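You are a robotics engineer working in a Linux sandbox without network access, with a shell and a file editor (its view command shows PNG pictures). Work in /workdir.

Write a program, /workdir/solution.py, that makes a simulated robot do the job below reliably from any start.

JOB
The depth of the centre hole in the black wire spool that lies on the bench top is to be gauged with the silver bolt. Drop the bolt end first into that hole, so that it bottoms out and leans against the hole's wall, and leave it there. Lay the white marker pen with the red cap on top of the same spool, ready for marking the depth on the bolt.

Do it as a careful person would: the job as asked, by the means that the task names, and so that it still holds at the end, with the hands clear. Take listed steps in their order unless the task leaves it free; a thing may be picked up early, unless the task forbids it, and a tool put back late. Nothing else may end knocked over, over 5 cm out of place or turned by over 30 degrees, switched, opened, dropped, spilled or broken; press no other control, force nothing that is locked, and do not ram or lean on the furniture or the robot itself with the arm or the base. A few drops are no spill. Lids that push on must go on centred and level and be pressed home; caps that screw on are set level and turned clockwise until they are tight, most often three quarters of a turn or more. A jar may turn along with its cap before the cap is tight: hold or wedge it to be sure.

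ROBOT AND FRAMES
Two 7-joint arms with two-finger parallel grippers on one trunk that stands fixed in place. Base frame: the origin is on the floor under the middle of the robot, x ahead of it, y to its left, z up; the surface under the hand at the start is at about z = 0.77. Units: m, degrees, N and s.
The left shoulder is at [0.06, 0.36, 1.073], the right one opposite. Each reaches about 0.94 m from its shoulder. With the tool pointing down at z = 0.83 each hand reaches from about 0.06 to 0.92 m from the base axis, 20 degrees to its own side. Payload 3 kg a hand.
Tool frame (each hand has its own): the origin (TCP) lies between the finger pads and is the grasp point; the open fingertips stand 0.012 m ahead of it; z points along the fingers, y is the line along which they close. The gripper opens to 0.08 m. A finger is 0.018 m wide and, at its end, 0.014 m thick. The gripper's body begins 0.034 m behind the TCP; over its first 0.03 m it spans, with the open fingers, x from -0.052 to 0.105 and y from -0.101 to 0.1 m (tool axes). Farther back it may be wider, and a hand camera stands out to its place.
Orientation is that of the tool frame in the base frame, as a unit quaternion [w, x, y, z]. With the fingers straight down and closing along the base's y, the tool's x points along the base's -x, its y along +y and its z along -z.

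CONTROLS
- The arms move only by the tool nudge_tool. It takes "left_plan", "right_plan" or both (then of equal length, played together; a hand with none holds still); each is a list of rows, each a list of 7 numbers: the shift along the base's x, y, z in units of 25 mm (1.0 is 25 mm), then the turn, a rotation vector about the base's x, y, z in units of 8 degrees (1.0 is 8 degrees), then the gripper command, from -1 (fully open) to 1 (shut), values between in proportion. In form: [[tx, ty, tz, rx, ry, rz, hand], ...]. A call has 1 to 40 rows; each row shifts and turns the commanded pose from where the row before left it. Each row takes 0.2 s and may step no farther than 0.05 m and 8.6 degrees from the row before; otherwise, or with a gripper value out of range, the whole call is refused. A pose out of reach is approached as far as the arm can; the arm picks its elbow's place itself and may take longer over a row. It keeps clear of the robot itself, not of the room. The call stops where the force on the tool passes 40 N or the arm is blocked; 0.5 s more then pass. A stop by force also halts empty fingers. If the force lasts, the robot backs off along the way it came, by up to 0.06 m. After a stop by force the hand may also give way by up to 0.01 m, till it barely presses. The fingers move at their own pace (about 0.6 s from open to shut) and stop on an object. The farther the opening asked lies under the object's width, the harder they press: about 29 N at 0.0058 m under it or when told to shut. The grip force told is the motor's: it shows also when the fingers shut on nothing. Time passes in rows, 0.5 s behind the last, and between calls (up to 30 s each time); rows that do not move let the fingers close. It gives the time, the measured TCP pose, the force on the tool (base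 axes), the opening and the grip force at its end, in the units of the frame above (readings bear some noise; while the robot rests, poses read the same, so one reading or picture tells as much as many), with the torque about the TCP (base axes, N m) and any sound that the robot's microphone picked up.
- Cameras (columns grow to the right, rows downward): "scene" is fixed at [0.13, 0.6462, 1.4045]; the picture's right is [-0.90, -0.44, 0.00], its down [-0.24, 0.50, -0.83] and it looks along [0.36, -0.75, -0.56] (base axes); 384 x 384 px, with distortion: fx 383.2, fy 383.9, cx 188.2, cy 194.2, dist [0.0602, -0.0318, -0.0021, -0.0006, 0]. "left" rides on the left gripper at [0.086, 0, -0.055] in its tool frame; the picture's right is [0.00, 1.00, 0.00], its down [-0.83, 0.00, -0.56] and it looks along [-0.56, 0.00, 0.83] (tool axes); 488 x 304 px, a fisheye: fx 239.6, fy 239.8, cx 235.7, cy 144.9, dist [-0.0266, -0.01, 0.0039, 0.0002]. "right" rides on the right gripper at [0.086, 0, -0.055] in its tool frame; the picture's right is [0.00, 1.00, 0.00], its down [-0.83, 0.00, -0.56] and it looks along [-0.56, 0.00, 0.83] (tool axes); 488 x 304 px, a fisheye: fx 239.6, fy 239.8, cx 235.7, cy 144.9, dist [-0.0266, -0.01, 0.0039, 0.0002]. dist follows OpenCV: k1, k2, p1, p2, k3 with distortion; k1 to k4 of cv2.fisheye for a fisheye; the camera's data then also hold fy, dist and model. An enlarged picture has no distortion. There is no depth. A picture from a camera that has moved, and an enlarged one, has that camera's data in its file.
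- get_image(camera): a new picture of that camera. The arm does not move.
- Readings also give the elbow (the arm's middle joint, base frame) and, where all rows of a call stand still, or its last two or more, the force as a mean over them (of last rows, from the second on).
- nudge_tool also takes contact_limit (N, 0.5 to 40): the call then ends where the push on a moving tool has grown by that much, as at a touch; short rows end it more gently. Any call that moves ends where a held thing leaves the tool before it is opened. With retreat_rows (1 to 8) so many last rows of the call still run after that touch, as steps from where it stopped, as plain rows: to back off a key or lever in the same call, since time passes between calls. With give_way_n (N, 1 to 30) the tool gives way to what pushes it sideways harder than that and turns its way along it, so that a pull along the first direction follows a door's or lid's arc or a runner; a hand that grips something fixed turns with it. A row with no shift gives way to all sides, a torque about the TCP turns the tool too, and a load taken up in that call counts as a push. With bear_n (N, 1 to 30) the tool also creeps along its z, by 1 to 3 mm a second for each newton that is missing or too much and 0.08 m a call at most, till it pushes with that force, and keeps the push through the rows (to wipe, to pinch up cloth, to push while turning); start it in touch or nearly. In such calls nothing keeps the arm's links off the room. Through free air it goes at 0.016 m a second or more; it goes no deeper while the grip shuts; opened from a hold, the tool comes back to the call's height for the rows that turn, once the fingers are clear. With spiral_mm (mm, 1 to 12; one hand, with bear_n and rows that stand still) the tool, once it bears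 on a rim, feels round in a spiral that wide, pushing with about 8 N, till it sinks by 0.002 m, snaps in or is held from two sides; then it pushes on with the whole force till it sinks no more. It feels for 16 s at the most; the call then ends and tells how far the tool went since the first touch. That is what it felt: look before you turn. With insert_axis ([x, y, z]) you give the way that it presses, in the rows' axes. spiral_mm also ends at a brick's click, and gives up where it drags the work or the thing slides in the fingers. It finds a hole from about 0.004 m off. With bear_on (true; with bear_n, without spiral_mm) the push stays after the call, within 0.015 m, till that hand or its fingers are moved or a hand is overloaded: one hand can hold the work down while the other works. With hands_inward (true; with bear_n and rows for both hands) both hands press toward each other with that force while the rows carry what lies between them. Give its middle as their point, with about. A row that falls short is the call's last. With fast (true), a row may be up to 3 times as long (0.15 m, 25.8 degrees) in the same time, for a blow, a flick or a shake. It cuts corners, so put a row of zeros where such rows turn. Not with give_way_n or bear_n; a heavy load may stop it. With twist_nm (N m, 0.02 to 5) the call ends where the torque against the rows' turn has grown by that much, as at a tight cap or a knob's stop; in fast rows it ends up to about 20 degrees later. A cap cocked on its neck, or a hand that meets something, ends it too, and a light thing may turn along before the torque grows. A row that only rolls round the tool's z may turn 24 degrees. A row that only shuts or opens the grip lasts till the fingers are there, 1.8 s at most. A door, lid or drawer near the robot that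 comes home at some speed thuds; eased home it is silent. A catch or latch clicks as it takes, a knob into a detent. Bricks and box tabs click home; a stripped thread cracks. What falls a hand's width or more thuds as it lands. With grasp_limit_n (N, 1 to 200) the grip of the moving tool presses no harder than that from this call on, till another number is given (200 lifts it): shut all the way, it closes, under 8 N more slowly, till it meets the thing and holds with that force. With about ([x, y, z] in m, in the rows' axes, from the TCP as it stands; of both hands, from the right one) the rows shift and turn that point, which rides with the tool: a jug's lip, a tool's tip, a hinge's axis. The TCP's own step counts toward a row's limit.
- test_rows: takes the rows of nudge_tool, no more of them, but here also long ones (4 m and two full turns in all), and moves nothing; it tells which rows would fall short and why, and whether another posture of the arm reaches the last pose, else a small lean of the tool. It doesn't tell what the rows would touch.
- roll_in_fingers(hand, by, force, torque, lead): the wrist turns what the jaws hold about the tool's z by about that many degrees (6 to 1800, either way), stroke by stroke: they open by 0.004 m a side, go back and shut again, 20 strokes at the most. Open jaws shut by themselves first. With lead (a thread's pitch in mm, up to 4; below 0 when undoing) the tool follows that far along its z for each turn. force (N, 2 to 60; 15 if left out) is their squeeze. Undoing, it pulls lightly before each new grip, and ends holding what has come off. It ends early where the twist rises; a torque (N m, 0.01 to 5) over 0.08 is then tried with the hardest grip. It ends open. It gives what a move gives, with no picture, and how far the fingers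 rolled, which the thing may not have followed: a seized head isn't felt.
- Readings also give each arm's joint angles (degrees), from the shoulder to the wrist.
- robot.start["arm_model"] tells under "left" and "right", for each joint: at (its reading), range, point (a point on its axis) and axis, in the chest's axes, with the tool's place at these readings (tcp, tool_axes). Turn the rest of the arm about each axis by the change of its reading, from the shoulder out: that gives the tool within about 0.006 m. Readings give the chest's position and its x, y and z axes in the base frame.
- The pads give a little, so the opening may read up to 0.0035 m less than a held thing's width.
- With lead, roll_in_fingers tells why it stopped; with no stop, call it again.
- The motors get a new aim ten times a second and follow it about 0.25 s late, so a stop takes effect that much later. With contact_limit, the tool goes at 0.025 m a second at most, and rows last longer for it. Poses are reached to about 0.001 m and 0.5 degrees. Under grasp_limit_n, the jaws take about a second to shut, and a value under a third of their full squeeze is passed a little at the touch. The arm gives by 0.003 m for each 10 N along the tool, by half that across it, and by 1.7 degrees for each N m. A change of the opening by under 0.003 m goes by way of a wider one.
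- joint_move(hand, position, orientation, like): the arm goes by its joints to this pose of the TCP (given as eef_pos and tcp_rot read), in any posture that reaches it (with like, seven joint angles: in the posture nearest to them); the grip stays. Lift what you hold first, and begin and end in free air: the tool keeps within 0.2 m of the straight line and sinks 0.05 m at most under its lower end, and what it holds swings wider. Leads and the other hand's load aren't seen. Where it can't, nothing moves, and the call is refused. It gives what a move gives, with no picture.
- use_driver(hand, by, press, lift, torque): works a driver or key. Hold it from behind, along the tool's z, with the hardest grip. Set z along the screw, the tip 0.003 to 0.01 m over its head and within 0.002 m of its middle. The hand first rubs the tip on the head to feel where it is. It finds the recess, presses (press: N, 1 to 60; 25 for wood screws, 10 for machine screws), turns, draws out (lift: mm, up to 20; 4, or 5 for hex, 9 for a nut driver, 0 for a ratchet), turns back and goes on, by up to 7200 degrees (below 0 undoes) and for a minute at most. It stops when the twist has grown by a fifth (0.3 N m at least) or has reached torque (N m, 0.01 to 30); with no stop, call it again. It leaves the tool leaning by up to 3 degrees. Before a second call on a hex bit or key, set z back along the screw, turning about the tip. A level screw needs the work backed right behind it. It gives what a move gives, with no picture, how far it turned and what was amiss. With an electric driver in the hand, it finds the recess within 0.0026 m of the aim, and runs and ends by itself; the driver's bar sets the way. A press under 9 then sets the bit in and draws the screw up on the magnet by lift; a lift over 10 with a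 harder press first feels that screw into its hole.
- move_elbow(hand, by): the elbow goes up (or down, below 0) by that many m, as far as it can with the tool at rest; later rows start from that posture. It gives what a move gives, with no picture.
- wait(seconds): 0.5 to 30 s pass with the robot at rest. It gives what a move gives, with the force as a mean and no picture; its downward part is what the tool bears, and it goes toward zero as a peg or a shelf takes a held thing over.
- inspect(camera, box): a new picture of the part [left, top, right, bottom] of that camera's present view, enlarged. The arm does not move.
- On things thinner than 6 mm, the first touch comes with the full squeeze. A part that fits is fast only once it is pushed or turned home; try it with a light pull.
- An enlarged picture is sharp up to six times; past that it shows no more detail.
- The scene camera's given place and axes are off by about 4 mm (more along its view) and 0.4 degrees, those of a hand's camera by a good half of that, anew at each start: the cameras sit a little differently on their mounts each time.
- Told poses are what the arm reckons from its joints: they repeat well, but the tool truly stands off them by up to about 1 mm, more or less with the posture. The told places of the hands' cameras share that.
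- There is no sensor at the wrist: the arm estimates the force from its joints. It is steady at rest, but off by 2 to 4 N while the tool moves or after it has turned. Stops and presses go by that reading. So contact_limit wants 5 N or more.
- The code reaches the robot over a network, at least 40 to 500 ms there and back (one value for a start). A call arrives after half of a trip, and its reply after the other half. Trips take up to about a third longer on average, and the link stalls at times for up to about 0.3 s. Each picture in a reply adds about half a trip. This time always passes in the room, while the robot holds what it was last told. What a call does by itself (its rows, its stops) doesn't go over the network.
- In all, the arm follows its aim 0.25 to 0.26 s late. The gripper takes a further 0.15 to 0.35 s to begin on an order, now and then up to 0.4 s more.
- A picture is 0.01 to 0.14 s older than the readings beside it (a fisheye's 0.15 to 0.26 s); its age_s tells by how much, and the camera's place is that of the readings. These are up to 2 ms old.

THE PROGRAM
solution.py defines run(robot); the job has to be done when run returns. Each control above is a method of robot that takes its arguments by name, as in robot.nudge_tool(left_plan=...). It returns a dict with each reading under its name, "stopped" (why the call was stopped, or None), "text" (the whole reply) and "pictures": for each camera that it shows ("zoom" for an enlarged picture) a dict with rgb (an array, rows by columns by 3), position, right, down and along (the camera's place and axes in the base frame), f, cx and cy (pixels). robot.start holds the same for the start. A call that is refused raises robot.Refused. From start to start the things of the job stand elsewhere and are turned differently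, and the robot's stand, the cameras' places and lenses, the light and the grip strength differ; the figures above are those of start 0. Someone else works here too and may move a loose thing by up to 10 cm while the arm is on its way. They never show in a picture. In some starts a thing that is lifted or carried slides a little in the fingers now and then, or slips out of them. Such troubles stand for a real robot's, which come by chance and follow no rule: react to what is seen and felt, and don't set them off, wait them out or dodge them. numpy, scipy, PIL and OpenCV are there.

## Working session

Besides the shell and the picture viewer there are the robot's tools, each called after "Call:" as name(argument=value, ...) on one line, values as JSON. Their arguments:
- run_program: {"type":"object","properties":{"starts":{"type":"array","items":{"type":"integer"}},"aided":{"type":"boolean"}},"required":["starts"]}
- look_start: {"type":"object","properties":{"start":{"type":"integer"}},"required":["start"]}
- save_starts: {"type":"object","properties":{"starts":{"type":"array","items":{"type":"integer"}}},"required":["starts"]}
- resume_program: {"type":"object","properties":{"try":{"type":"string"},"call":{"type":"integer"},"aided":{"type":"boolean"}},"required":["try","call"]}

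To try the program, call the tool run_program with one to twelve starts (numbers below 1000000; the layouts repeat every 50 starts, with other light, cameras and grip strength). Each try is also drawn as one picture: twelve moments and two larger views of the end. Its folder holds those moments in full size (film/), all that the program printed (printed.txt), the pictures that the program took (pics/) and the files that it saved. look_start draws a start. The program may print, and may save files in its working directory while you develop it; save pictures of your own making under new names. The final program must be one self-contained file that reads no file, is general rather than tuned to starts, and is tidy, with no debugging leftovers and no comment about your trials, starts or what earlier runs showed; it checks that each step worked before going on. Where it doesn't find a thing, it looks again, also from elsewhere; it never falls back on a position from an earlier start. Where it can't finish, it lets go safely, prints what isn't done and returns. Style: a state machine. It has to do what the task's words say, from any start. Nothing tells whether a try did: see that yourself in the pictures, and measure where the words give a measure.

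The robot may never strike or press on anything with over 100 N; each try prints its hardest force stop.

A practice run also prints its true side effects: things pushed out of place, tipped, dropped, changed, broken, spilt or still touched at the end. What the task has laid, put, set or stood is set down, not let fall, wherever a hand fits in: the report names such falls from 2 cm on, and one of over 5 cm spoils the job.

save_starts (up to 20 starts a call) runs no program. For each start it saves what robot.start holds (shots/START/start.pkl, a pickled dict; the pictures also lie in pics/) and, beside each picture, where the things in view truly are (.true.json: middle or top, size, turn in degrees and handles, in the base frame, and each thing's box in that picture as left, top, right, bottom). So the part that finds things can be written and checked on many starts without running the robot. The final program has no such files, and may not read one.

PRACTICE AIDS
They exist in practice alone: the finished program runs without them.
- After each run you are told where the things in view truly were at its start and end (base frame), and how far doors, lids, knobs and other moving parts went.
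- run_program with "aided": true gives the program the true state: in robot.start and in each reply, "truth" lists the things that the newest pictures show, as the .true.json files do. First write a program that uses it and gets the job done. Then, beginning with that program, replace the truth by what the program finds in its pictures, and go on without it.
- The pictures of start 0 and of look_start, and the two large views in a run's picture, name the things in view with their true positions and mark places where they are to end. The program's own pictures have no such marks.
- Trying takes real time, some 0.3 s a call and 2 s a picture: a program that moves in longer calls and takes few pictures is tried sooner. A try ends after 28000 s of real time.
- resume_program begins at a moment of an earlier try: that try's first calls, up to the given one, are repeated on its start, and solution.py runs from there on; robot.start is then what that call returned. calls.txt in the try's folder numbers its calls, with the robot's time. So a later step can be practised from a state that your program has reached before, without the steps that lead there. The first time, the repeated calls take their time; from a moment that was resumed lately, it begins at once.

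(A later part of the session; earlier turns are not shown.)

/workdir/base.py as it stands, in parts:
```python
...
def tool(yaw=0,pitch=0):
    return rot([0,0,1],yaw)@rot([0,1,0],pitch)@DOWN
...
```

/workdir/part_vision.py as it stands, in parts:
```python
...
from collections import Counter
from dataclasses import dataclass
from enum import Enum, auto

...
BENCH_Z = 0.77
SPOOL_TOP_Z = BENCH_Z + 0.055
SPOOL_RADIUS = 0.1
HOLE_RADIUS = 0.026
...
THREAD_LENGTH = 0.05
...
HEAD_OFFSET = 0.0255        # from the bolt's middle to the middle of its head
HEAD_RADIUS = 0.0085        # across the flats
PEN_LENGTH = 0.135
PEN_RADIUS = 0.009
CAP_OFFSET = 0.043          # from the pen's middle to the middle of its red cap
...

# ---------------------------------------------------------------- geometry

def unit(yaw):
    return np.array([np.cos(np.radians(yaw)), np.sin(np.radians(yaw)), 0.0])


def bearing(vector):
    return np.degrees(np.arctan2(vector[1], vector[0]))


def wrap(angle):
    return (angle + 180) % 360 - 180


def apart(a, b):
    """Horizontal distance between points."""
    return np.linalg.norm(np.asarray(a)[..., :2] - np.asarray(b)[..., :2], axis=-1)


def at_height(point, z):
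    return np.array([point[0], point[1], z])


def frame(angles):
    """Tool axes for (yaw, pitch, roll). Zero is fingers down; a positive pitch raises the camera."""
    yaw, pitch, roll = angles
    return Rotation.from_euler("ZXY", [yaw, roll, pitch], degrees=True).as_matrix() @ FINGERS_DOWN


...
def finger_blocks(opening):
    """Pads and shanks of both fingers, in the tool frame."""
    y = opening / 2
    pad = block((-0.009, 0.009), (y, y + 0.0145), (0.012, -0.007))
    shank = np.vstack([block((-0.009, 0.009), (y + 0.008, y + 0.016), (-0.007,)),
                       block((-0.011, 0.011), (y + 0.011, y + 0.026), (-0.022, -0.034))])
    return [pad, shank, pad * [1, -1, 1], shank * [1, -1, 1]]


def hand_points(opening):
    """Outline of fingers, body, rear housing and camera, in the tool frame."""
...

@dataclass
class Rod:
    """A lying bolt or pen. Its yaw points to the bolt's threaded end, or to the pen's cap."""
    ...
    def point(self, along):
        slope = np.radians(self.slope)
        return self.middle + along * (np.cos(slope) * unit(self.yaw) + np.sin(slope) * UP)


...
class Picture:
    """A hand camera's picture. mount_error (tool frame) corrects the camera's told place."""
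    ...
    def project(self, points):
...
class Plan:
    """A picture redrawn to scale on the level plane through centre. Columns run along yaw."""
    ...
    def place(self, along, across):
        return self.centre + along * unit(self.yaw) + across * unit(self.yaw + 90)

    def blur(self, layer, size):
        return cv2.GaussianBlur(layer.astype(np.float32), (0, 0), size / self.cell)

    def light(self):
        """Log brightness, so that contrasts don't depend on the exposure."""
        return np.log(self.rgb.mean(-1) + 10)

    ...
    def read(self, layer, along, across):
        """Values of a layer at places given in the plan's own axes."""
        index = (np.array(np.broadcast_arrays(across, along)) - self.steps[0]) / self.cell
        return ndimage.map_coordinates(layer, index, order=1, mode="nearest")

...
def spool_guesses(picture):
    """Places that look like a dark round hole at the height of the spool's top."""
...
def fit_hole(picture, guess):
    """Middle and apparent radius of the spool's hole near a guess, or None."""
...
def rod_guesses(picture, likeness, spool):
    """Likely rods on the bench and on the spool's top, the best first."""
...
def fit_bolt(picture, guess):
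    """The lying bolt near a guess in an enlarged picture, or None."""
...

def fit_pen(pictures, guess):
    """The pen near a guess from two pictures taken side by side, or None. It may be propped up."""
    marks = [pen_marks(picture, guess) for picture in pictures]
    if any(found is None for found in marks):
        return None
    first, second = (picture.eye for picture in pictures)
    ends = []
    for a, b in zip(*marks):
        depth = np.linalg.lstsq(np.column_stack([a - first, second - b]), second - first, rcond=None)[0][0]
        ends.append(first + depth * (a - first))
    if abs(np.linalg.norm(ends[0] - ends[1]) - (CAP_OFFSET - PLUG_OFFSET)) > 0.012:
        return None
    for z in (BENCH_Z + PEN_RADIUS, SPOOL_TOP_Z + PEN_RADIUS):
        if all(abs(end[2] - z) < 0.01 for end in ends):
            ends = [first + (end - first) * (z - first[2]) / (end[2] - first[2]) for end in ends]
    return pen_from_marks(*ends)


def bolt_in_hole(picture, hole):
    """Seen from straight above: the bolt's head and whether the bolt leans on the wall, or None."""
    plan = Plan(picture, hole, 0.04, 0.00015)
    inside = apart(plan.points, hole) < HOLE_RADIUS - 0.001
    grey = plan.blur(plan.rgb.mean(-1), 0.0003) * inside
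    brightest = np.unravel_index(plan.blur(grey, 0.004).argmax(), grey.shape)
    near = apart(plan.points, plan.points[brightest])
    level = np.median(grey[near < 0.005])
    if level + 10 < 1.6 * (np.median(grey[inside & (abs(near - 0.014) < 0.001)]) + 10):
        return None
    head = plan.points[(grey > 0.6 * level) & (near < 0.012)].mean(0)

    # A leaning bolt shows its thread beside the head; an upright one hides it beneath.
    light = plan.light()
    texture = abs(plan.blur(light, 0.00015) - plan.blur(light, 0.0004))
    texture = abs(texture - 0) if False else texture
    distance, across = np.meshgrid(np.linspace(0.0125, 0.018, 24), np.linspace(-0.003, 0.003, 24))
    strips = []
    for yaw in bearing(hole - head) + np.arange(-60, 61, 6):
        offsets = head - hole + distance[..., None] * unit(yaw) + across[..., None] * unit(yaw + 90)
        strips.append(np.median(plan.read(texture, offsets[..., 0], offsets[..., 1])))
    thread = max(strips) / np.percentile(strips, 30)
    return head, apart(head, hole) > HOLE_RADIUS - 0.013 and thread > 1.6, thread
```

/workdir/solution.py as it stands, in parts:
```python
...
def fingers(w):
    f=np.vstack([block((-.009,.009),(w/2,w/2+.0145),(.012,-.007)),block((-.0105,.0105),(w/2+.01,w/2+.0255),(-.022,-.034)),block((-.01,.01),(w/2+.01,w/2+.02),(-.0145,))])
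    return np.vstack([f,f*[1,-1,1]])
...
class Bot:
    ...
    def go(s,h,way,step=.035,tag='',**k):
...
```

```bash
cd /workdir && python3 - <<'EOF'
s=open('part_vision.py').read()
s=s.replace("from dataclasses import dataclass\n","from dataclasses import dataclass, replace\n")
a=s.index("HEAD_RADIUS = "); b=s.index("# ---------------------------------------------------------------- geometry")
s=s[:a]+'''CAP_OFFSET = 0.045          # from the pen's middle to the middle of its red cap
PLUG_OFFSET = -0.0655       # and to the middle of the red plug at its other end
AXIS_HEIGHT = 0.009         # of the lying pen, and of the lying bolt at its head

# The robot.
SIDE = {"left": 1, "right": -1}
SHOULDER = np.array([0.06, 0.36, 1.073])                                        # of the left arm
WRIST_BEHIND, WRIST_ASIDE = 0.207, 0.088                                        # from the TCP
CAMERA_PLACE = np.array([0.086, 0.0, -0.055])                                   # tool frame
CAMERA_AXES = np.array([[0, 1, 0], [-0.826, 0, -0.563], [-0.563, 0, 0.826]])    # right, down, along
SIGHT_ANGLE = 26            # between the fingers and the line of sight that is aimed at things
FULL_OPENING = 0.08
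FINGER_TIP = 0.012
UP = np.array([0.0, 0.0, 1.0])
FINGERS_DOWN = np.diag([-1.0, 1.0, -1.0])

# The way of working. Places are those of the left arm; the right arm mirrors them.
PARKING_PLACE = np.array([0.38, 0.45, 1.1])
SEARCH_SPOTS = [(0.46, 0.22), (0.62, 0.12), (0.62, 0.4), (0.38, 0.05), (0.38, 0.42)]
TRAVEL_Z = SPOOL_TOP_Z + 0.05
HOVER = 0.03                # the last stretch to a thing is gone slowly, feeling for a touch
FINGER_GAP = 0.0015         # between the fingertips and the surface under a thing that they take
DROP_LEAN = 22              # of the bolt from upright when it is let go
DROP_OFFSET = 0.007         # of its head from the hole's middle then
PEN_RING = 0.043            # from the hole's middle to where the pen is laid
BOLT_RING = 0.06            # and to where the bolt is laid to be gripped anew
MOST_VISITS = 15            # to any one state


'''+s[b:]
s=s.replace("PEN_RADIUS","AXIS_HEIGHT").replace("(0.012, -0.007))","(FINGER_TIP, -0.007))")
s=s.replace('''@dataclass
class Rod:''','''class Pose:
    """Place and (yaw, pitch, roll) of a tool."""

    def __init__(self, place, angles):
        self.place, self.angles = np.array(place, float), np.array(angles, float)
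        self.axes = frame(angles)

    def shifted(self, shift):
        return Pose(self.place + shift, self.angles)

    def raised(self, height):
        return self.shifted(height * UP)

    def above(self, z):
        return self.raised(max(z - self.place[2], 0))

    def hand(self, opening):
        return hand_points(opening) @ self.axes.T + self.place


def view_pose(point, distance, yaw, slant=0):
    """The pose whose camera sees a point from that distance, slant degrees off the vertical."""
    pose = Pose(point, (yaw, SIGHT_ANGLE - slant, 0))
    sight = np.array([-np.sin(np.radians(SIGHT_ANGLE)), 0, np.cos(np.radians(SIGHT_ANGLE))])
    return pose.shifted(-pose.axes @ (CAMERA_PLACE + distance * sight))


@dataclass
class Rod:''')
a=s.index("def bolt_in_hole")
s=s[:a]+'''def head_in_hole(picture, hole):
    """Where the bolt's bright head shows in the hole, seen from straight above, or None."""
    plan = Plan(picture, hole, 0.04, 0.0003)
    inside = apart(plan.points, hole) < HOLE_RADIUS - 0.001
    grey = plan.rgb.mean(-1) * inside
    brightest = np.unravel_index(plan.blur(grey, 0.004).argmax(), grey.shape)
    near = apart(plan.points, plan.points[brightest])
    level = np.median(grey[near < 0.005])
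    if level + 10 < 1.6 * (np.median(grey[inside & (abs(near - 0.014) < 0.001)]) + 10):
        return None
    return plan.points[(grey > 0.6 * level) & (near < 0.012)].mean(0)


def bolt_lean(pictures, hole, head):
    return 20
'''
open('part_vision.py','w').write(s)
EOF
cat > part_motion.py <<'EOF'


# ---------------------------------------------------------------- grips

@dataclass(frozen=True)
class Grip:
    """One way to hold a rod. Of the grips that are possible, the one of least cost is used."""
    along: float            # where on the rod the fingers close
    width: float            # how thick it is there
    turn: float             # the tool's yaw from the rod's
    pitch: float
    roll: float = 0.0
    skew: float = 0.0       # further yaw, which the closing fingers pass on to the rod
    cost: float = 0.0

    @property
    def opening(self):
        return self.width + 0.014 + 0.018 * np.tan(np.radians(abs(self.skew)))

    def pose(self, rod):
        """The tool's pose on a rod, as deep as the fingers can go when the rod lies on a surface."""
        height = frame((0, self.pitch, self.roll))[2]
        lowest = (np.vstack(finger_blocks(self.opening)) @ height).min()
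        depth = (FINGER_GAP - lowest - AXIS_HEIGHT) / -height[2]
        pitch = self.pitch - rod.slope * np.cos(np.radians(self.turn))
        pose = Pose(rod.point(self.along), (rod.yaw + self.turn + self.skew, pitch, self.roll))
        return pose.shifted(-depth * pose.axes[:, 2])

    def clears(self, rod, spool):
        hand = self.pose(rod).hand(self.opening)
        floor = np.where(apart(hand, spool) < SPOOL_RADIUS + 0.004, SPOOL_TOP_Z, BENCH_Z)
        return np.all(hand[:, 2] > floor + 0.001)


# These lean the fingers toward the threaded end, so that the hand stays above the hole.
HEAD_GRIPS = [Grip(0.002 - HEAD_OFFSET, 0.018, turn, pitch, cost=cost)
              for turn, pitch, cost in ((0, -15, 0), (180, 28, 0), (0, -8, 1), (180, 18, 1))]

# These only serve to bring an awkwardly placed bolt into the open.
SPARE_GRIPS = [Grip(0.0, width, turn, pitch, skew=skew, cost=5 + abs(pitch - 3) / 12 + abs(skew) / 15)
               for width, turns, skews in ((0.009, (0, 180), (0, 20, -20, 40, -40)), (0.057, (90, -90), (0,)))
               for turn, pitch, skew in itertools.product(turns, (0, 15, -15, 28, -25), skews)]

PEN_GRIPS = [Grip(along, 0.017, turn, pitch, roll, skew,
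                  cost=abs(along) / 0.015 + abs(pitch) / 10 + abs(roll) / 5 + abs(skew) / 8)
             for along, turn, pitch, roll, skew in itertools.product(
                 (0, -0.02, -0.045, 0.045), (0, 180), (0, 10, -10, 25), (0, 5, -5, 10, -10), (0, 20, -20))]


def drop_pose(grip, hole, yaw):
    """The pose, at that yaw, that holds the bolt slanting into the hole as deep as the hand allows."""
    bolt = Rod(np.zeros(3), yaw - grip.turn, DROP_LEAN - 90)
    bolt.middle = hole - DROP_OFFSET * unit(bolt.yaw) - bolt.point(-HEAD_OFFSET)
    pose = grip.pose(bolt)
    return pose.raised(hole[2] + 0.003 - pose.hand(grip.opening)[:, 2].min())


# ---------------------------------------------------------------- arms

class Hindered(Exception):
    """A move was stopped or is out of reach, or the held thing was lost."""


class Arm:
    def __init__(self, robot, name):
        self.robot, self.name, self.side = robot, name, SIDE[name]
        self.mirror = np.array([1, self.side, 1])
        self.lens = robot.start["pictures"][name]
        self.mount_error = np.zeros(3)
        self.opening = FULL_OPENING
        self.loaded = False
        self.note(robot.start)

    def note(self, reply):
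        w, x, y, z = reply[f"{self.name}_tcp_rot"]
        turn = Rotation.from_quat([x, y, z, w]) * Rotation.from_matrix(FINGERS_DOWN)
        yaw, roll, pitch = turn.as_euler("ZXY", degrees=True)
        self.pose = Pose(reply[f"{self.name}_eef_pos"], (yaw, pitch, roll))
        self.width = reply[f"{self.name}_gripper_width"]

    def heading(self, place):
        return bearing(place - SHOULDER * self.mirror)

    def easy_yaw(self, place):
        """The yaw that leaves the wrist in the middle of its range."""
        return self.heading(place) - 45 * self.side

    def unwound(self, pose):
        """A pose's angles with the yaw counted so that the wrist never turns through its stop."""
        easy = self.easy_yaw(pose.place)
        return np.array([easy + wrap(pose.angles[0] - easy), *pose.angles[1:]])

    def strain(self, pose):
        """A cost that rises steeply as the arm is stretched or folded, or the wrist wound up."""
        reach, axis = pose.place - SHOULDER * self.mirror, pose.axes[:, 2]
        span = np.hypot(reach @ axis - WRIST_BEHIND, np.linalg.norm(np.cross(reach, axis)) - WRIST_ASIDE)
        turn = abs(wrap(pose.angles[0] - self.easy_yaw(pose.place))) / 135
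        return ((span - 0.46) / 0.2) ** 8 + turn ** 8 + turn / 2

    def rows(self, way, step, turn_step):
        rows = []
        for start, end in zip([self.pose, *way], way):
            shift, first, last = end.place - start.place, self.unwound(start), self.unwound(end)
            count = 1 + int(max(np.linalg.norm(shift) / step, np.linalg.norm(last - first) / turn_step))
            frames = [frame(angles) for angles in np.linspace(first, last, count + 1)]
            for before, after in zip(frames, frames[1:]):
                turn = Rotation.from_matrix(after @ before.T).as_rotvec(degrees=True)
                rows.append(np.r_[shift / count / 0.025, turn / 8, 1 - 2 * self.opening / FULL_OPENING].tolist())
        return rows

    def play(self, way, step, **limits):
        """Go through some poses and come to rest. Returns why the arm was stopped, or None."""
        rows = self.rows([*way, way[-1], way[-1]], step, 7.5)
        for first in range(0, len(rows), 40):
            reply = self.robot.nudge_tool(**{f"{self.name}_plan": rows[first:first + 40]}, **limits)
            self.note(reply)
            if self.loaded and self.width < 0.004:
                self.loaded = False
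                raise Hindered("the held thing slipped out")
            if reply["stopped"]:
                return reply["stopped"]
        return None

    def move(self, *way):
        stopped = self.play(way, 0.03)
        if stopped or np.linalg.norm(self.pose.place - way[-1].place) > 0.006:
            raise Hindered(stopped or "the arm fell short")

    def feel(self, pose):
        """Creep toward a pose till something is touched. Returns whether it was."""
        return self.play([pose], 0.0012, contact_limit=7) is not None

    def route(self, pose):
        """The way to a pose that passes above the things on the bench."""
        return [self.pose.above(np.clip(pose.place[2], TRAVEL_Z, TRAVEL_Z + 0.04)), pose.above(TRAVEL_Z), pose]

    def travel(self, pose):
        self.move(*self.route(pose))

    def choose(self, options):
        """Of some (cost, pose, ...) options, the cheapest one in reach, without its cost."""
        for _, pose, *rest in sorted(options, key=lambda option: option[0] + self.strain(option[1]))[:20]:
            rows = self.rows(self.route(pose), 0.08, 20)
            if "every row is in reach" in self.robot.test_rows(**{f"{self.name}_plan": rows})["text"]:
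                return (pose, *rest) if rest else pose
        raise Hindered("no fitting pose is in reach")

    def park(self):
        self.travel(Pose(PARKING_PLACE * self.mirror, (0, 0, 0)))

    def grasp(self, width):
        """Shut the fingers. Returns whether they hold something of that width."""
        self.opening = 0.0
        self.play([self.pose], 0.03)
        self.loaded = abs(self.width - width) < 0.004
        return self.loaded

    def release(self, opening):
        self.opening, self.loaded = opening, False
        self.play([self.pose], 0.03)

    def look_down(self, point, distance, yaw=0):
        """Bring the camera straight above a point, as near to that yaw as is easy."""
        self.travel(self.choose([(abs(turn) / 60, view_pose(point, distance, yaw + turn))
                                 for turn in range(-180, 180, 30)]))

    def picture(self):
        return Picture(self.robot.get_image(camera=self.name)["pictures"][self.name], self.mount_error, self.width)

    def zoom(self, point, radius):
        """An enlarged picture of what is within that radius of a point."""
        right, down, along = CAMERA_AXES @ self.pose.axes.T
        eye = self.pose.place + self.pose.axes @ CAMERA_PLACE
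        view = Picture(dict(self.lens, position=eye, right=right, down=down, along=along), self.mount_error)
        size = np.array(self.lens["rgb"].shape[1::-1])
        half = min(size.min() / 2, self.lens["f"] * radius / np.linalg.norm(point - eye))
        middle = np.clip(view.project(point), half, size - half)
        reply = self.robot.inspect(camera=self.name, box=[int(v) for v in (*(middle - half), *(middle + half))])
        return Picture(reply["pictures"]["zoom"], self.mount_error, self.width)


# ---------------------------------------------------------------- the job

class State(Enum):
    """Each state but the last two is carried out by the method of Job that has its name."""
    FIND_SPOOL = auto()
    CHECK_BOLT = auto()
    FIND_BOLT = auto()
    PICK_BOLT = auto()
    FREE_BOLT = auto()
    DROP_BOLT = auto()
    TIP_BOLT = auto()
    FIND_PEN = auto()
    PICK_PEN = auto()
    LAY_PEN = auto()
    RECOVER = auto()
    DONE = auto()
    GIVE_UP = auto()


class Job:
    """After every action the spool is looked at again, and what shows there decides the next step."""

    def __init__(self, robot):
        self.robot = robot
        self.arms = {name: Arm(robot, name) for name in SIDE}
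        self.arm = self.arms["right"]   # the arm that is not parked
        self.spool = None               # the middle of its top
        self.spool_view = None          # from straight above
        self.head = None                # of the bolt, while it is in the hole
        self.rod = None                 # the bolt or the pen, as it was found last
        self.rod_stayed = False         # whether it was found twice in one place
        self.grip = None
        self.misses = Counter()         # by grip
        self.last_known = {}            # places, by thing
        self.undone = ["the bolt does not lean in the hole", "the pen is not laid on the spool"]

    def run(self):
        state, visits = State.FIND_SPOOL, Counter()
        while state not in (State.DONE, State.GIVE_UP) and visits[state] < MOST_VISITS:
            visits[state] += 1
            state = self.attempt(getattr(self, state.name.lower()))
        if state is not State.DONE:
            self.attempt(self.recover)
        self.attempt(self.arm.park)
        if state is State.DONE:
            print("Done: the bolt leans in the hole and the pen lies on the spool.")
        else:
            print("Not done:", " and ".join(self.undone))

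    def attempt(self, step):
        try:
            return step()
        except (Hindered, self.robot.Refused) as why:
            print(f"{step.__name__}: {why}")
            return State.RECOVER

    # Skills that several states share.

    def use_arm(self, side):
        """Work with the arm on that side (the sign of y), with the other one out of its way."""
        wanted = self.arms["left" if side > 0 else "right"]
        if wanted is not self.arm and not self.arm.loaded:
            self.arm.park()
            self.arm = wanted

    def search(self, thing, side):
        """Wide pictures: from above the thing's last known place, then from all over the bench."""
        if thing in self.last_known:
            self.arm.look_down(at_height(self.last_known[thing], BENCH_Z), 0.34)
            yield self.arm.picture()
        for way, (x, y) in itertools.product((side, -side), SEARCH_SPOTS):
            self.use_arm(way)
            self.arm.look_down(np.array([x, y * way, BENCH_Z]), 0.41)
            yield self.arm.picture()

    def circle_hole(self):
        """Slanted pictures of the hole from three sides. They fix its place and the camera's on its mount."""
        arm, pictures, terms, middles = self.arm, [], [], []
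        for turn in (120, 0, -120):
            arm.travel(view_pose(self.spool, 0.18, arm.easy_yaw(self.spool) + turn * arm.side, SIGHT_ANGLE))
            pictures.append(arm.zoom(self.spool, 0.04))
        for picture in pictures:
            hole = fit_hole(picture, self.spool)
            if hole is None:
                raise Hindered("the spool's hole is not where it was")
            terms.append(np.c_[np.eye(3)[:, :2], -picture.tool_axes])
            middles.append(picture.eye + (hole[0] - picture.eye) * HOLE_RADIUS / hole[1] - SPOOL_TOP_Z * UP)
        fit = np.linalg.lstsq(np.vstack(terms), np.concatenate(middles), rcond=None)[0]
        self.spool = at_height(fit, SPOOL_TOP_Z)
        arm.mount_error = arm.mount_error + fit[2:]
        return [Picture(picture.data, arm.mount_error, arm.width) for picture in pictures]

    def find_rod(self, thing, side, likeness, measure):
        """Search for the bolt or the pen, and measure each likely one from close by."""
        for count, picture in enumerate(self.search(thing, side)):
            for guess in rod_guesses(picture, likeness, self.spool):
                if guess.middle[1] * self.arm.side < 0 and guess.middle[2] < SPOOL_TOP_Z:
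                    self.use_arm(guess.middle[1])
                if not self.arm.mount_error.any():
                    self.circle_hole()
                rod = measure(guess, -45 * (count % 3) * self.arm.side)
                if rod is not None:
                    self.rod_stayed = self.rod is not None and apart(rod.middle, self.rod.middle) < 0.002
                    self.rod, self.last_known[thing] = rod, rod.middle
                    return True
        print(f"The {thing} is nowhere to be seen.")
        return False

    def measure_bolt(self, guess, yaw):
        self.arm.look_down(guess.middle, 0.2, yaw)
        return fit_bolt(self.arm.zoom(guess.middle, 0.05), guess)

    def measure_pen(self, guess, yaw):
        arm = self.arm
        arm.look_down(guess.middle, 0.22, yaw)
        first = arm.zoom(guess.middle, 0.11)
        arm.move(arm.pose.shifted(-0.06 * unit(arm.heading(guess.middle))))
        return fit_pen([first, arm.zoom(guess.middle, 0.11)], guess)

    def pick(self, grips, lies_at):
        """Grasp the rod that was found last. Returns whether it is held."""
        arm, rod = self.arm, self.rod
        pose, self.grip = arm.choose([(grip.cost + 3 * self.misses[grip], grip.pose(rod), grip)
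                                      for grip in grips if grip.clears(rod, self.spool)])
        arm.opening = self.grip.opening
        arm.travel(pose.raised(HOVER))
        if not (self.rod_stayed or lies_at(arm.picture(), rod)):
            print("The thing to be picked up has moved.")
            return False
        if arm.feel(pose):
            arm.move(arm.pose.raised(0.001))
        if arm.pose.place[2] < pose.place[2] + 0.007 and arm.grasp(self.grip.width):
            return True
        self.misses[self.grip] += 1
        raise Hindered("the grasp missed")

    def hover_over_spool(self, pose):
        """Carry the held thing to a pose. Returns whether the spool still stands where it was."""
        self.arm.travel(pose)
        hole = fit_hole(self.arm.picture(), self.spool)
        if hole is not None and apart(hole[0], self.spool) < 0.008:
            return True
        for picture in self.search(None, self.arm.side):
            for guess in spool_guesses(picture):
                hole = fit_hole(self.arm.zoom(guess, 0.06), guess)
                if hole is not None:
                    stayed = apart(hole[0], self.spool) < 0.005
                    self.spool = self.last_known["spool"] = self.spool if stayed else hole[0]
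                    self.arm.travel(pose)
                    return stayed
        raise Hindered("the spool is nowhere to be seen")

    def set_down(self, pose):
        """Lower the held thing till it bears on what is under it, and let go."""
        arm = self.arm
        arm.travel(pose.raised(HOVER))
        if arm.feel(pose.raised(-0.001)) and arm.pose.place[2] > pose.place[2] + 0.008:
            arm.feel(pose)
        arm.release(self.grip.opening - 0.004)

    def lay_on_spool(self, thing, ring, cost):
        """Lay the held thing beside the hole, on the side of least cost. Returns whether it is there."""
        arm, options = self.arm, []
        for side, turn in itertools.product(range(0, 360, 15), (90, -90)):
            rod = Rod(self.spool + ring * unit(side) + AXIS_HEIGHT * UP, side + turn)
            pose = replace(self.grip, skew=0).pose(rod)
            way = abs(arm.unwound(pose) - arm.unwound(arm.pose))[0] / 90 + apart(pose.place, arm.pose.place) / 0.2
            options.append((cost(rod.middle) + way, pose))
        pose = arm.choose(options)
        if not self.hover_over_spool(pose.above(TRAVEL_Z)):
            return False
        self.set_down(pose)
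        self.last_known[thing] = pose.place
        return True

    # The states. Each returns the next one.

    def find_spool(self):
        for picture in self.search("spool", 1):
            for guess in spool_guesses(picture):
                self.arm.look_down(guess, 0.22)
                self.spool_view = self.arm.zoom(guess, SPOOL_RADIUS)
                hole = fit_hole(self.spool_view, guess)
                if hole is not None:
                    self.spool = self.last_known["spool"] = hole[0]
                    return State.CHECK_BOLT
        print("The spool is nowhere to be seen.")
        return State.GIVE_UP

    def check_bolt(self):
        seen_at = self.spool
        self.head = head_in_hole(self.spool_view, seen_at)
        pictures = self.circle_hole()
        if self.head is None:
            return State.FIND_BOLT
        self.head += self.spool - seen_at
        if bolt_lean(pictures, self.spool, self.head) < 8:
            return State.TIP_BOLT
        return State.FIND_PEN

    def find_bolt(self):
        return State.PICK_BOLT if self.find_rod("bolt", 1, bolt_likeness, self.measure_bolt) else State.GIVE_UP

    def pick_bolt(self):
        if not self.pick(HEAD_GRIPS + SPARE_GRIPS, bolt_lies_at):
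            return State.FIND_BOLT
        return State.DROP_BOLT if self.grip in HEAD_GRIPS else State.FREE_BOLT

    def free_bolt(self):
        """Lay the bolt on a dark part of the spool's top, where nothing keeps the hand from its head."""
        def brightness(place):
            return 20 * Plan(self.spool_view, place, 0.04, 0.002).light().mean()

        return State.FIND_BOLT if self.lay_on_spool("bolt", BOLT_RING, brightness) else State.FREE_BOLT

    def drop_bolt(self):
        arm = self.arm
        turns = (100, 80, 60, -100) if self.grip.turn == 0 else (-50, -80, 0, 50)
        pose = arm.choose([(3 * rank, drop_pose(self.grip, self.spool, arm.heading(self.spool) + turn * arm.side))
                           for rank, turn in enumerate(turns)])
        entry = pose.raised(THREAD_LENGTH)
        if not self.hover_over_spool(entry.shifted(0.015 * UP - 0.05 * unit(bearing(pose.axes[:, 2])))):
            return State.DROP_BOLT
        arm.move(entry.raised(0.015), entry)
        if arm.feel(pose) and arm.pose.place[2] > pose.place[2] + 0.012:
            raise Hindered("the bolt does not go into the hole")
        arm.release(self.grip.opening + 0.004)
        return State.FIND_SPOOL

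    def tip_bolt(self):
        """Skim the spool's top with the shut fingers, to push an upright bolt over against the far wall."""
        arm, outward = self.arm, bearing(self.head - self.spool)
        start = self.spool + 0.045 * unit(outward) + FINGER_TIP * UP
        pose = arm.choose([(0, Pose(start, (outward + turn, 0, 0))) for turn in (0, 180)])
        arm.opening = 0.0
        arm.travel(pose.raised(HOVER))
        arm.feel(pose.raised(-0.006))
        arm.move(arm.pose.raised(0.0008))
        arm.feel(arm.pose.shifted(-0.045 * unit(outward)))
        return State.FIND_SPOOL

    def find_pen(self):
        if not self.find_rod("pen", -1, pen_likeness, self.measure_pen):
            return State.GIVE_UP
        pen = self.rod
        on_top = pen.middle[2] > SPOOL_TOP_Z and abs(pen.slope) < 3 and apart(pen.middle, self.spool) < 0.065
        beside_hole = abs((pen.middle - self.spool) @ unit(pen.yaw + 90)) > HOLE_RADIUS + 0.004
        return State.DONE if on_top and beside_hole else State.PICK_PEN

    def pick_pen(self):
        return State.LAY_PEN if self.pick(PEN_GRIPS, pen_lies_at) else State.FIND_PEN

    def lay_pen(self):
        def nearness_to_bolt(place):
            return 100 * (apart(place, self.head) < PEN_RING + 0.002)

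        return State.FIND_SPOOL if self.lay_on_spool("pen", PEN_RING, nearness_to_bolt) else State.LAY_PEN

    def recover(self):
        """Put back what is still held, empty the hand and begin with a fresh look."""
        if self.arm.loaded:
            self.set_down(self.grip.pose(self.rod))
        elif self.grip is not None:
            self.arm.release(self.grip.opening)
        return State.FIND_SPOOL


def run(robot):
    Job(robot).run()
EOF
cat > harness.py <<'EOF'


# ---- development harness
import pickle as _pk, builtins as _b, traceback as _tb
_LOG=open('log.txt','w')
def _log(*a): _b.print(*a,file=_LOG,flush=True)
def print(*a): _log('PRINT',*a); _b.print(str(' '.join(map(str,a)))[:70])
class _Rec:
    def __init__(s,r):
        s.r=r; s.Refused=r.Refused; s.start=r.start; s.st=r.start; s.T={}; s.n=0; s.state='start'; s.truth(r.start); s.job=None
    def truth(s,r):
        t=r.get('truth') or []
        for x in (t['things'] if isinstance(t,dict) else t): s.T[x['name']]=x
    def tr(s): return ' '.join(f"{n[:4]}{s.T[n]['centre']}y{s.T[n].get('yaw')}t{s.T[n].get('tilt')}" for n in('bolt','marker pen','welding wire spool') if n in s.T)
    def nudge_tool(s,**k):
        r=s.r.nudge_tool(**k); s.st=r; s.truth(r); h='left' if 'left_plan' in k else 'right'
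        _log('  mv',r['clock'],h[0],len(k[h+'_plan']),'feel' if 'contact_limit' in k else '',r[h+'_eef_pos'],'w',r[h+'_gripper_width'],'F',r[h+'_contact_force'],[round(v) for v in r[h+'_joint angles']],(r['stopped'] or '')[:90],'|',s.tr())
        return r
    def test_rows(s,**k):
        r=s.r.test_rows(**k)
        if 'every row is in reach' not in r['text']: _log('  test',r['text'][:200])
        return r
    def keep(s,r):
        s.truth(r); s.n+=1; j=s.job
        d=dict(r,st={k:v for k,v in s.st.items() if k!='pictures'},mount=j.arm.mount_error,spool=j.spool,allT=dict(s.T))
        _pk.dump(d,open(f'{s.n:03d}_{s.state}.pkl','wb')); _log('  pic',s.n,list(r['pictures'])[0]); return r
    def get_image(s,**k): return s.keep(s.r.get_image(**k))
    def inspect(s,**k): return s.keep(s.r.inspect(**k))
def run(robot):
    rec=_Rec(robot); job=Job(rec); rec.job=job; old=job.attempt
    def attempt(step):
        rec.state=step.__name__; _log('STATE',step.__name__); nxt=old(step); n=step.__name__; T=rec.T; x=''
        if n in('find_bolt','find_pen') and job.rod is not None:
            t=T.get('bolt' if n=='find_bolt' else 'marker pen'); r=job.rod; x=f"rod {r.middle.round(4)} {r.yaw:.1f} {r.slope:.1f}"
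            if t: e=(r.middle-t['centre'])*1e3; x+=f" ERR along {e@unit(t['yaw']):.1f} across {e@unit(t['yaw']+90):.1f} z {e[2]:.1f} yaw {wrap(r.yaw-t['yaw']):.1f}"
        if n=='check_bolt':
            x=f"spool {job.spool.round(4)} mount {(job.arm.mount_error*1e3).round(1)} head {None if job.head is None else round(apart(job.head,job.spool)*1e3,1)}"
            if 'bolt' in T and 'welding wire spool' in T: x+=f" ERR {((job.spool-T['welding wire spool']['centre'])[:2]*1e3).round(1)} rc {apart(T['bolt']['centre'],T['welding wire spool']['centre'])*1e3:.1f} z {T['bolt']['centre'][2]}"
        if n.startswith('pick'): x=str(job.grip)
        _log('=>',n,getattr(nxt,'name',None),x); return nxt
    job.attempt=attempt
    if '_prelude' in globals(): _prelude(job,rec)
    try: job.run()
    except Exception: _log(_tb.format_exc()); raise
EOF
cat > build.sh <<'EOF'
#!/bin/bash
# build.sh [extra files...]: clean program plus optional development parts
cd /workdir; cat part_vision.py part_motion.py > clean.py; cat clean.py "$@" > solution.py; python3 -m py_compile solution.py && wc -l solution.py
EOF
chmod +x build.sh; ./build.sh harness.py
```

```text
945 solution.py
```

Call:
run_program(starts=[0,7], aided=true)

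```text
start 0: the program ran to its end; ended at 701 s after 418 calls; force stops 1, the hardest at 40 N; side effects: none; picture: runs/008_start0/film.png
truly, at the start (base frame, m): bolt middle [0.548, 0.254, 0.779], turned 70.0 degrees; welding wire spool middle [0.48, 0.05, 0.797], turned -90.0 degrees; marker pen middle [0.42, -0.208, 0.779], turned 17.0 degrees; aluminium test plate middle [0.68, 0.275, 0.773], turned -92.0 degrees; abrasive sponge middle [0.615, -0.22, 0.786]; wire brush middle [0.725, 0.5, 0.79], turned -86.0 degrees; pliers middle [0.622, 0.509, 0.778], turned -94.0 degrees; gas nozzle middle [0.7, 0.062, 0.788], turned -145.0 degrees; rusty steel flat bar middle [0.8, 0.365, 0.772], turned -90.0 degrees; front push clamp lever middle [0.927, 0.143, 0.969], turned to -0.0 degrees (shut 0.0, open 72.0); torch trigger middle [0.707, -0.133, 0.788], slid to -0.0 (shut 0.0, open 0.005); welding torch middle [0.711, -0.101, 0.788], turned -145.0 degrees; front push clamp link middle [0.939, 0.143, 0.938], turned to -0.0 degrees (shut 0.0, open 36.0)
truly, at the end (base frame, m): bolt middle [0.48, 0.045, 0.799], turned 98.0 degrees; welding wire spool middle [0.48, 0.05, 0.797], turned -90.0 degrees; marker pen middle [0.469, 0.089, 0.834], turned 15.0 degrees; pliers middle [0.622, 0.509, 0.778], turned -94.0 degrees
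truly, parts that move: front push clamp lever turns from 0 (shut) to 72 (open) degrees: -0 at the start, -0 to -0 on the way, -0 at the end; torch trigger slides from 0 (shut) to 5 (open) mm: -0 at the start, -0 to -0 on the way, -0 at the end; front push clamp link turns from 0 (shut) to 36 (open) degrees: -0 at the start, -0 to -0 on the way, -0 at the end; arc switch turns from 0 (shut) to 60 (open) degrees: 0 at the start, 0 to 0 on the way, 0 at the end; anti spatter bottle trigger turns from 0 (shut) to 20 (open) degrees: -0 at the start, -0 to -0 on the way, -0 at the end
The thing to be picked up has moved.
The thing to be picked up has moved.
pick_pen: no fitting pose is in reach
The thing to be picked up has moved.
pick_pen: no fitting pose is in reach
The thing to be picked up has moved.
pick_pen: no fitting pose is in reach
pick_pen: no fitting pose is in reach
pick_pen: no fitting pose is in reach
pick_pen: no fitting pose is in reach
Not done: the bolt does not lean in the hole and the pen is not laid o

start 7: the program ran to its end; ended at 226 s after 99 calls; force stops 0; side effects: none; picture: runs/008_start7/film.png
truly, at the start (base frame, m): bolt middle [0.58, 0.248, 0.779], turned 122.0 degrees; welding wire spool middle [0.41, 0.032, 0.797], turned 86.0 degrees; marker pen middle [0.428, -0.269, 0.779], turned -26.0 degrees; abrasive sponge middle [0.615, -0.27, 0.786]; aluminium test plate middle [0.68, 0.225, 0.773], turned -92.0 degrees; torch trigger middle [0.707, -0.183, 0.788], slid to -0.0 (shut 0.0, open 0.005); welding torch middle [0.711, -0.151, 0.788], turned -145.0 degrees; front push clamp lever middle [0.927, 0.093, 0.969], turned to -0.0 degrees (shut 0.0, open 72.0); wire brush middle [0.725, 0.45, 0.79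], turned -86.0 degrees; rusty steel flat bar middle [0.8, 0.315, 0.772], turned -90.0 degrees; front push clamp link middle [0.939, 0.093, 0.938], turned to -0.0 degrees (shut 0.0, open 36.0); gas nozzle middle [0.7, 0.012, 0.788], turned -145.0 degrees; pliers middle [0.622, 0.46, 0.778], turned -94.0 degrees
truly, at the end (base frame, m): bolt middle [0.415, 0.029, 0.799], turned 112.0 degrees; welding wire spool middle [0.41, 0.032, 0.797], turned 86.0 degrees; marker pen middle [0.41, 0.073, 0.834], turned 0.0 degrees; pliers middle [0.622, 0.46, 0.778], turned -94.0 degrees; abrasive sponge middle [0.615, -0.27, 0.786]; arc switch middle [0.688, 0.635, 0.832], turned to 0.0 degrees (shut 0.0, open 60.0)
truly, parts that move: torch trigger slides from 0 (shut) to 5 (open) mm: -0 at the start, -0 to -0 on the way, -0 at the end; front push clamp lever turns from 0 (shut) to 72 (open) degrees: -0 at the start, -0 to -0 on the way, -0 at the end; front push clamp link turns from 0 (shut) to 36 (open) degrees: -0 at the start, -0 to -0 on the way, -0 at the end; arc switch turns from 0 (shut) to 60 (open) degrees: 0 at the start, 0 to 0 on the way, 0 at the end; work lamp switch turns from 0 (shut) to 60 (open) degrees: 60 at the start, 60 to 60 on the way, 60 at the end
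The thing to be picked up has moved.
Done: the bolt leans in the hole and the pen lies on the spool.
```

```bash
cd /workdir && wc -l clean.py; grep -E '^=>|PRINT|stopped' runs/008_start7/log.txt | cut -c1-200; echo; grep -E '^=>|PRINT|stopped' runs/008_start0/log.txt | cut -c1-260 | head -60
```

```text
901 clean.py
=> find_spool CHECK_BOLT 
=> check_bolt FIND_BOLT spool [0.4094 0.0321 0.825 ] mount [-5.3 -0.7  4.8] head None ERR [-0.6  0.1] rc 274.9 z 0.779
=> find_bolt PICK_BOLT rod [0.5787 0.249  0.779 ] 123.1 0.0 ERR along 1.5 across 0.6 z 0.0 yaw 1.1
PRINT The thing to be picked up has moved.
=> pick_bolt FIND_BOLT Grip(along=-0.0235, width=0.018, turn=180, pitch=28, roll=0.0, skew=0.0, cost=0)
=> find_bolt PICK_BOLT rod [0.5521 0.3326 0.779 ] 123.1 0.0 ERR along 1.0 across 0.4 z 0.0 yaw 1.1
=> pick_bolt DROP_BOLT Grip(along=-0.0235, width=0.018, turn=180, pitch=28, roll=0.0, skew=0.0, cost=0)
=> drop_bolt FIND_SPOOL 
=> find_spool CHECK_BOLT 
=> check_bolt FIND_PEN spool [0.4094 0.0321 0.825 ] mount [-5.5 -0.7  5. ] head 16.6 ERR [-0.6  0.1] rc 5.8 z 0.799
=> find_pen PICK_PEN rod [ 0.4275 -0.2688  0.779 ] -26.5 0.0 ERR along -0.6 across -0.0 z 0.0 yaw -0.5
=> pick_pen LAY_PEN Grip(along=0, width=0.017, turn=0, pitch=0, roll=0, skew=0, cost=0.0)
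  mv 181.2 r 28 feel [0.4089, 0.075, 0.8384] w 0.0156 F [-0.3, 0.4, 1.3] [20, 27, 30, 125, -24, 34, 67] stopped in row 27 (right hand): the force on the tool changed by as much as was asked; the | bol
=> lay_pen FIND_SPOOL 
=> find_spool CHECK_BOLT 
=> check_bolt FIND_PEN spool [0.4094 0.0315 0.825 ] mount [1.4 1.3 1. ] head 16.5 ERR [-0.6 -0.5] rc 5.8 z 0.799
=> find_pen DONE rod [0.4087 0.0734 0.834 ] 0.1 0.0 ERR along -1.3 across 0.4 z 0.0 yaw 0.1
=> park None 
PRINT Done: the bolt leans in the hole and the pen lies on the spool.

=> find_spool CHECK_BOLT 
=> check_bolt FIND_BOLT spool [0.4797 0.0505 0.825 ] mount [-1.6  1.4  0.5] head None ERR [-0.3  0.5] rc 215.0 z 0.779
=> find_bolt PICK_BOLT rod [0.5475 0.2554 0.779 ] 71.2 0.0 ERR along 1.1 across 1.0 z 0.0 yaw 1.2
PRINT The thing to be picked up has moved.
=> pick_bolt FIND_BOLT Grip(along=-0.0235, width=0.018, turn=180, pitch=28, roll=0.0, skew=0.0, cost=0)
=> find_bolt PICK_BOLT rod [0.4519 0.2779 0.779 ] 101.7 0.0 ERR along 0.9 across -0.1 z 0.0 yaw 0.7
=> pick_bolt DROP_BOLT Grip(along=-0.0235, width=0.018, turn=180, pitch=28, roll=0.0, skew=0.0, cost=0)
=> drop_bolt FIND_SPOOL 
=> find_spool CHECK_BOLT 
=> check_bolt FIND_PEN spool [0.4798 0.0506 0.825 ] mount [-1.6  1.5  0.6] head 16.6 ERR [-0.2  0.6] rc 5.1 z 0.799
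=> find_pen PICK_PEN rod [ 0.4177 -0.2056  0.779 ] 14.5 0.0 ERR along -1.5 across 2.9 z 0.0 yaw -2.5
  mv 145.7 r 28 feel [0.4177, -0.2057, 0.7827] w 0.0308 F [0.1, -0.5, 0.5] [6, 16, 12, 156, -20, 10, 24] stopped in row 28 (right hand): the force on the tool passed its limit at 40 N (the readin | bolt[0.481, 0.045, 0.799]y98.0t65 mark[0.42, -0.208, 0.779]y17
=> pick_pen LAY_PEN Grip(along=0, width=0.017, turn=0, pitch=0, roll=0, skew=0, cost=0.0)
  mv 161.0 r 29 feel [0.4685, 0.0928, 0.8383] w 0.0156 F [1.0, 1.3, 3.5] [24, 32, 24, 113, -21, 38, 47] stopped in row 28 (right hand): the force on the tool changed by as much as was asked; the | bolt[0.481, 0.045, 0.799]y98.0t65 mark[0.471, 0.091, 0.834]y15.
=> lay_pen FIND_SPOOL 
=> find_spool CHECK_BOLT 
=> check_bolt FIND_PEN spool [0.4792 0.0503 0.825 ] mount [-0.6 -1.2 -0.8] head 16.7 ERR [-0.8  0.3] rc 5.1 z 0.799
=> find_pen PICK_PEN rod [0.4695 0.0943 0.8279] 13.2 -9.8 ERR along -0.9 across 2.6 z -6.1 yaw -1.8
PRINT The thing to be picked up has moved.
=> pick_pen FIND_PEN Grip(along=-0.045, width=0.017, turn=0, pitch=0, roll=0, skew=0, cost=3.0)
=> find_pen PICK_PEN rod [0.4709 0.0936 0.8262] 15.0 -11.7 ERR along 0.3 across 1.5 z -7.8 yaw -0.0
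=> pick_pen LAY_PEN Grip(along=-0.045, width=0.017, turn=0, pitch=0, roll=0, skew=0, cost=3.0)
  mv 246.0 r 29 feel [0.4253, 0.0802, 0.8437] w 0.016 F [0.4, 0.2, -0.9] [27, 26, 23, 122, -18, 35, 47] stopped in row 25 (right hand): the force on the tool changed by as much as was asked; the | bolt[0.48, 0.045, 0.799]y97.0t65 mark[0.466, 0.089, 0.847]y15.0
=> lay_pen FIND_SPOOL 
=> find_spool CHECK_BOLT 
=> check_bolt FIND_PEN spool [0.479  0.0503 0.825 ] mount [-0.7 -1.2 -1. ] head 16.7 ERR [-1.   0.3] rc 5.0 z 0.799
=> find_pen PICK_PEN rod [0.4679 0.0927 0.8173] 12.8 -13.7 ERR along 0.6 across 2.6 z -16.7 yaw -2.2
PRINT pick_pen: no fitting pose is in reach
=> pick_pen RECOVER Grip(along=-0.045, width=0.017, turn=0, pitch=0, roll=0, skew=0, cost=3.0)
=> recover FIND_SPOOL 
=> find_spool CHECK_BOLT 
=> check_bolt FIND_PEN spool [0.4791 0.0503 0.825 ] mount [-0.6 -1.3 -1.1] head 16.7 ERR [-0.9  0.3] rc 5.0 z 0.799
=> find_pen PICK_PEN rod [0.4671 0.0909 0.8301] 14.6 -9.1 ERR along -0.7 across 1.1 z -3.9 yaw -0.4
=> pick_pen LAY_PEN Grip(along=-0.02, width=0.017, turn=0, pitch=-10, roll=0, skew=0, cost=2.3333333333333335)
  mv 330.8 r 29 feel [0.4488, 0.0864, 0.8445] w 0.016 F [0.8, 1.0, 0.7] [34, 26, 14, 123, -26, 26, 55] stopped in row 25 (right hand): the force on the tool changed by as much as was asked; the | bolt[0.48, 0.045, 0.799]y97.0t65 mark[0.469, 0.09, 0.842]y15.0t7
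=> lay_pen FIND_SPOOL 
=> find_spool CHECK_BOLT 
=> check_bolt FIND_PEN spool [0.4791 0.0504 0.825 ] mount [-0.6 -1.3 -1. ] head 16.8 ERR [-0.9  0.4] rc 5.0 z 0.799
=> find_pen PICK_PEN rod [0.4704 0.0915 0.8236] 14.2 -14.1 ERR along 0.8 across 1.4 z -10.4 yaw -0.8
PRINT The thing to be picked up has moved.
=> pick_pen FIND_PEN Grip(along=-0.045, width=0.017, turn=0, pitch=-10, roll=0, skew=0, cost=4.0)
=> find_pen PICK_PEN rod [0.4694 0.0912 0.8297] 14.2 -9.9 ERR along -0.2 across 1.3 z -4.3 yaw -0.8
=> pick_pen LAY_PEN Grip(along=-0.02, width=0.017, turn=0, pitch=-10, roll=0, skew=0, cost=2.3333333333333335)
=> lay_pen FIND_SPOOL 
=> find_spool CHECK_BOLT 
=> check_bolt FIND_PEN spool [0.4792 0.0504 0.825 ] mount [-0.7 -1.2 -1. ] head 16.8 ERR [-0.8  0.4] rc 5.0 z 0.799
=> find_pen PICK_PEN rod [0.4696 0.0915 0.8247] 14.8 -13.2 ERR along 1.0 across 1.3 z -9.3 yaw -0.2
=> pick_pen LAY_PEN Grip(along=-0.045, width=0.017, turn=0, pitch=-10, roll=0, skew=0, cost=4.0)
  mv 449.2 r 28 feel [0.4237, 0.0808, 0.8445] w 0.016 F [-0.9, -0.4, -0.1] [43, 23, 7, 128, -22, 23, 54] stopped in row 25 (right hand): the force on the tool changed by as much as was asked; the | bolt[0.48, 0.045, 0.799]y98.0t65 mark[0.465, 0.09, 0.848]y16.0
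=> lay_pen FIND_SPOOL 
=> find_spool CHECK_BOLT 
=> check_bolt FIND_PEN spool [0.4792 0.0503 0.825 ] mount [-0.5 -1.2 -1.1] head 16.8 ERR [-0.8  0.3] rc 5.0 z 0.799
=> find_pen PICK_PEN rod [0.4657 0.0931 0.8271] 13.2 -6.3 ERR along -0.5 across 3.3 z -6.9 yaw -1.8
PRINT pick_pen: no fitting pose is in reach
=> pick_pen RECOVER Grip(along=-0.045, width=0.017, turn=0, pitch=-10, roll=0, skew=0, cost=4.0)
=> recover FIND_SPOOL 
=> find_spool CHECK_BOLT 
=> check_bolt FIND_PEN spool [0.4792 0.0504 0.825 ] mount [-0.6 -1.2 -0.9] head 16.8 ERR [-0.8  0.4] rc 5.0 z 0.799
=> find_pen PICK_PEN rod [0.4674 0.092  0.823 ] 14.7 -13.4 ERR along 0.9 across 1.8 z -11.0 yaw -0.3
PRINT The thing to be picked up has moved.
```

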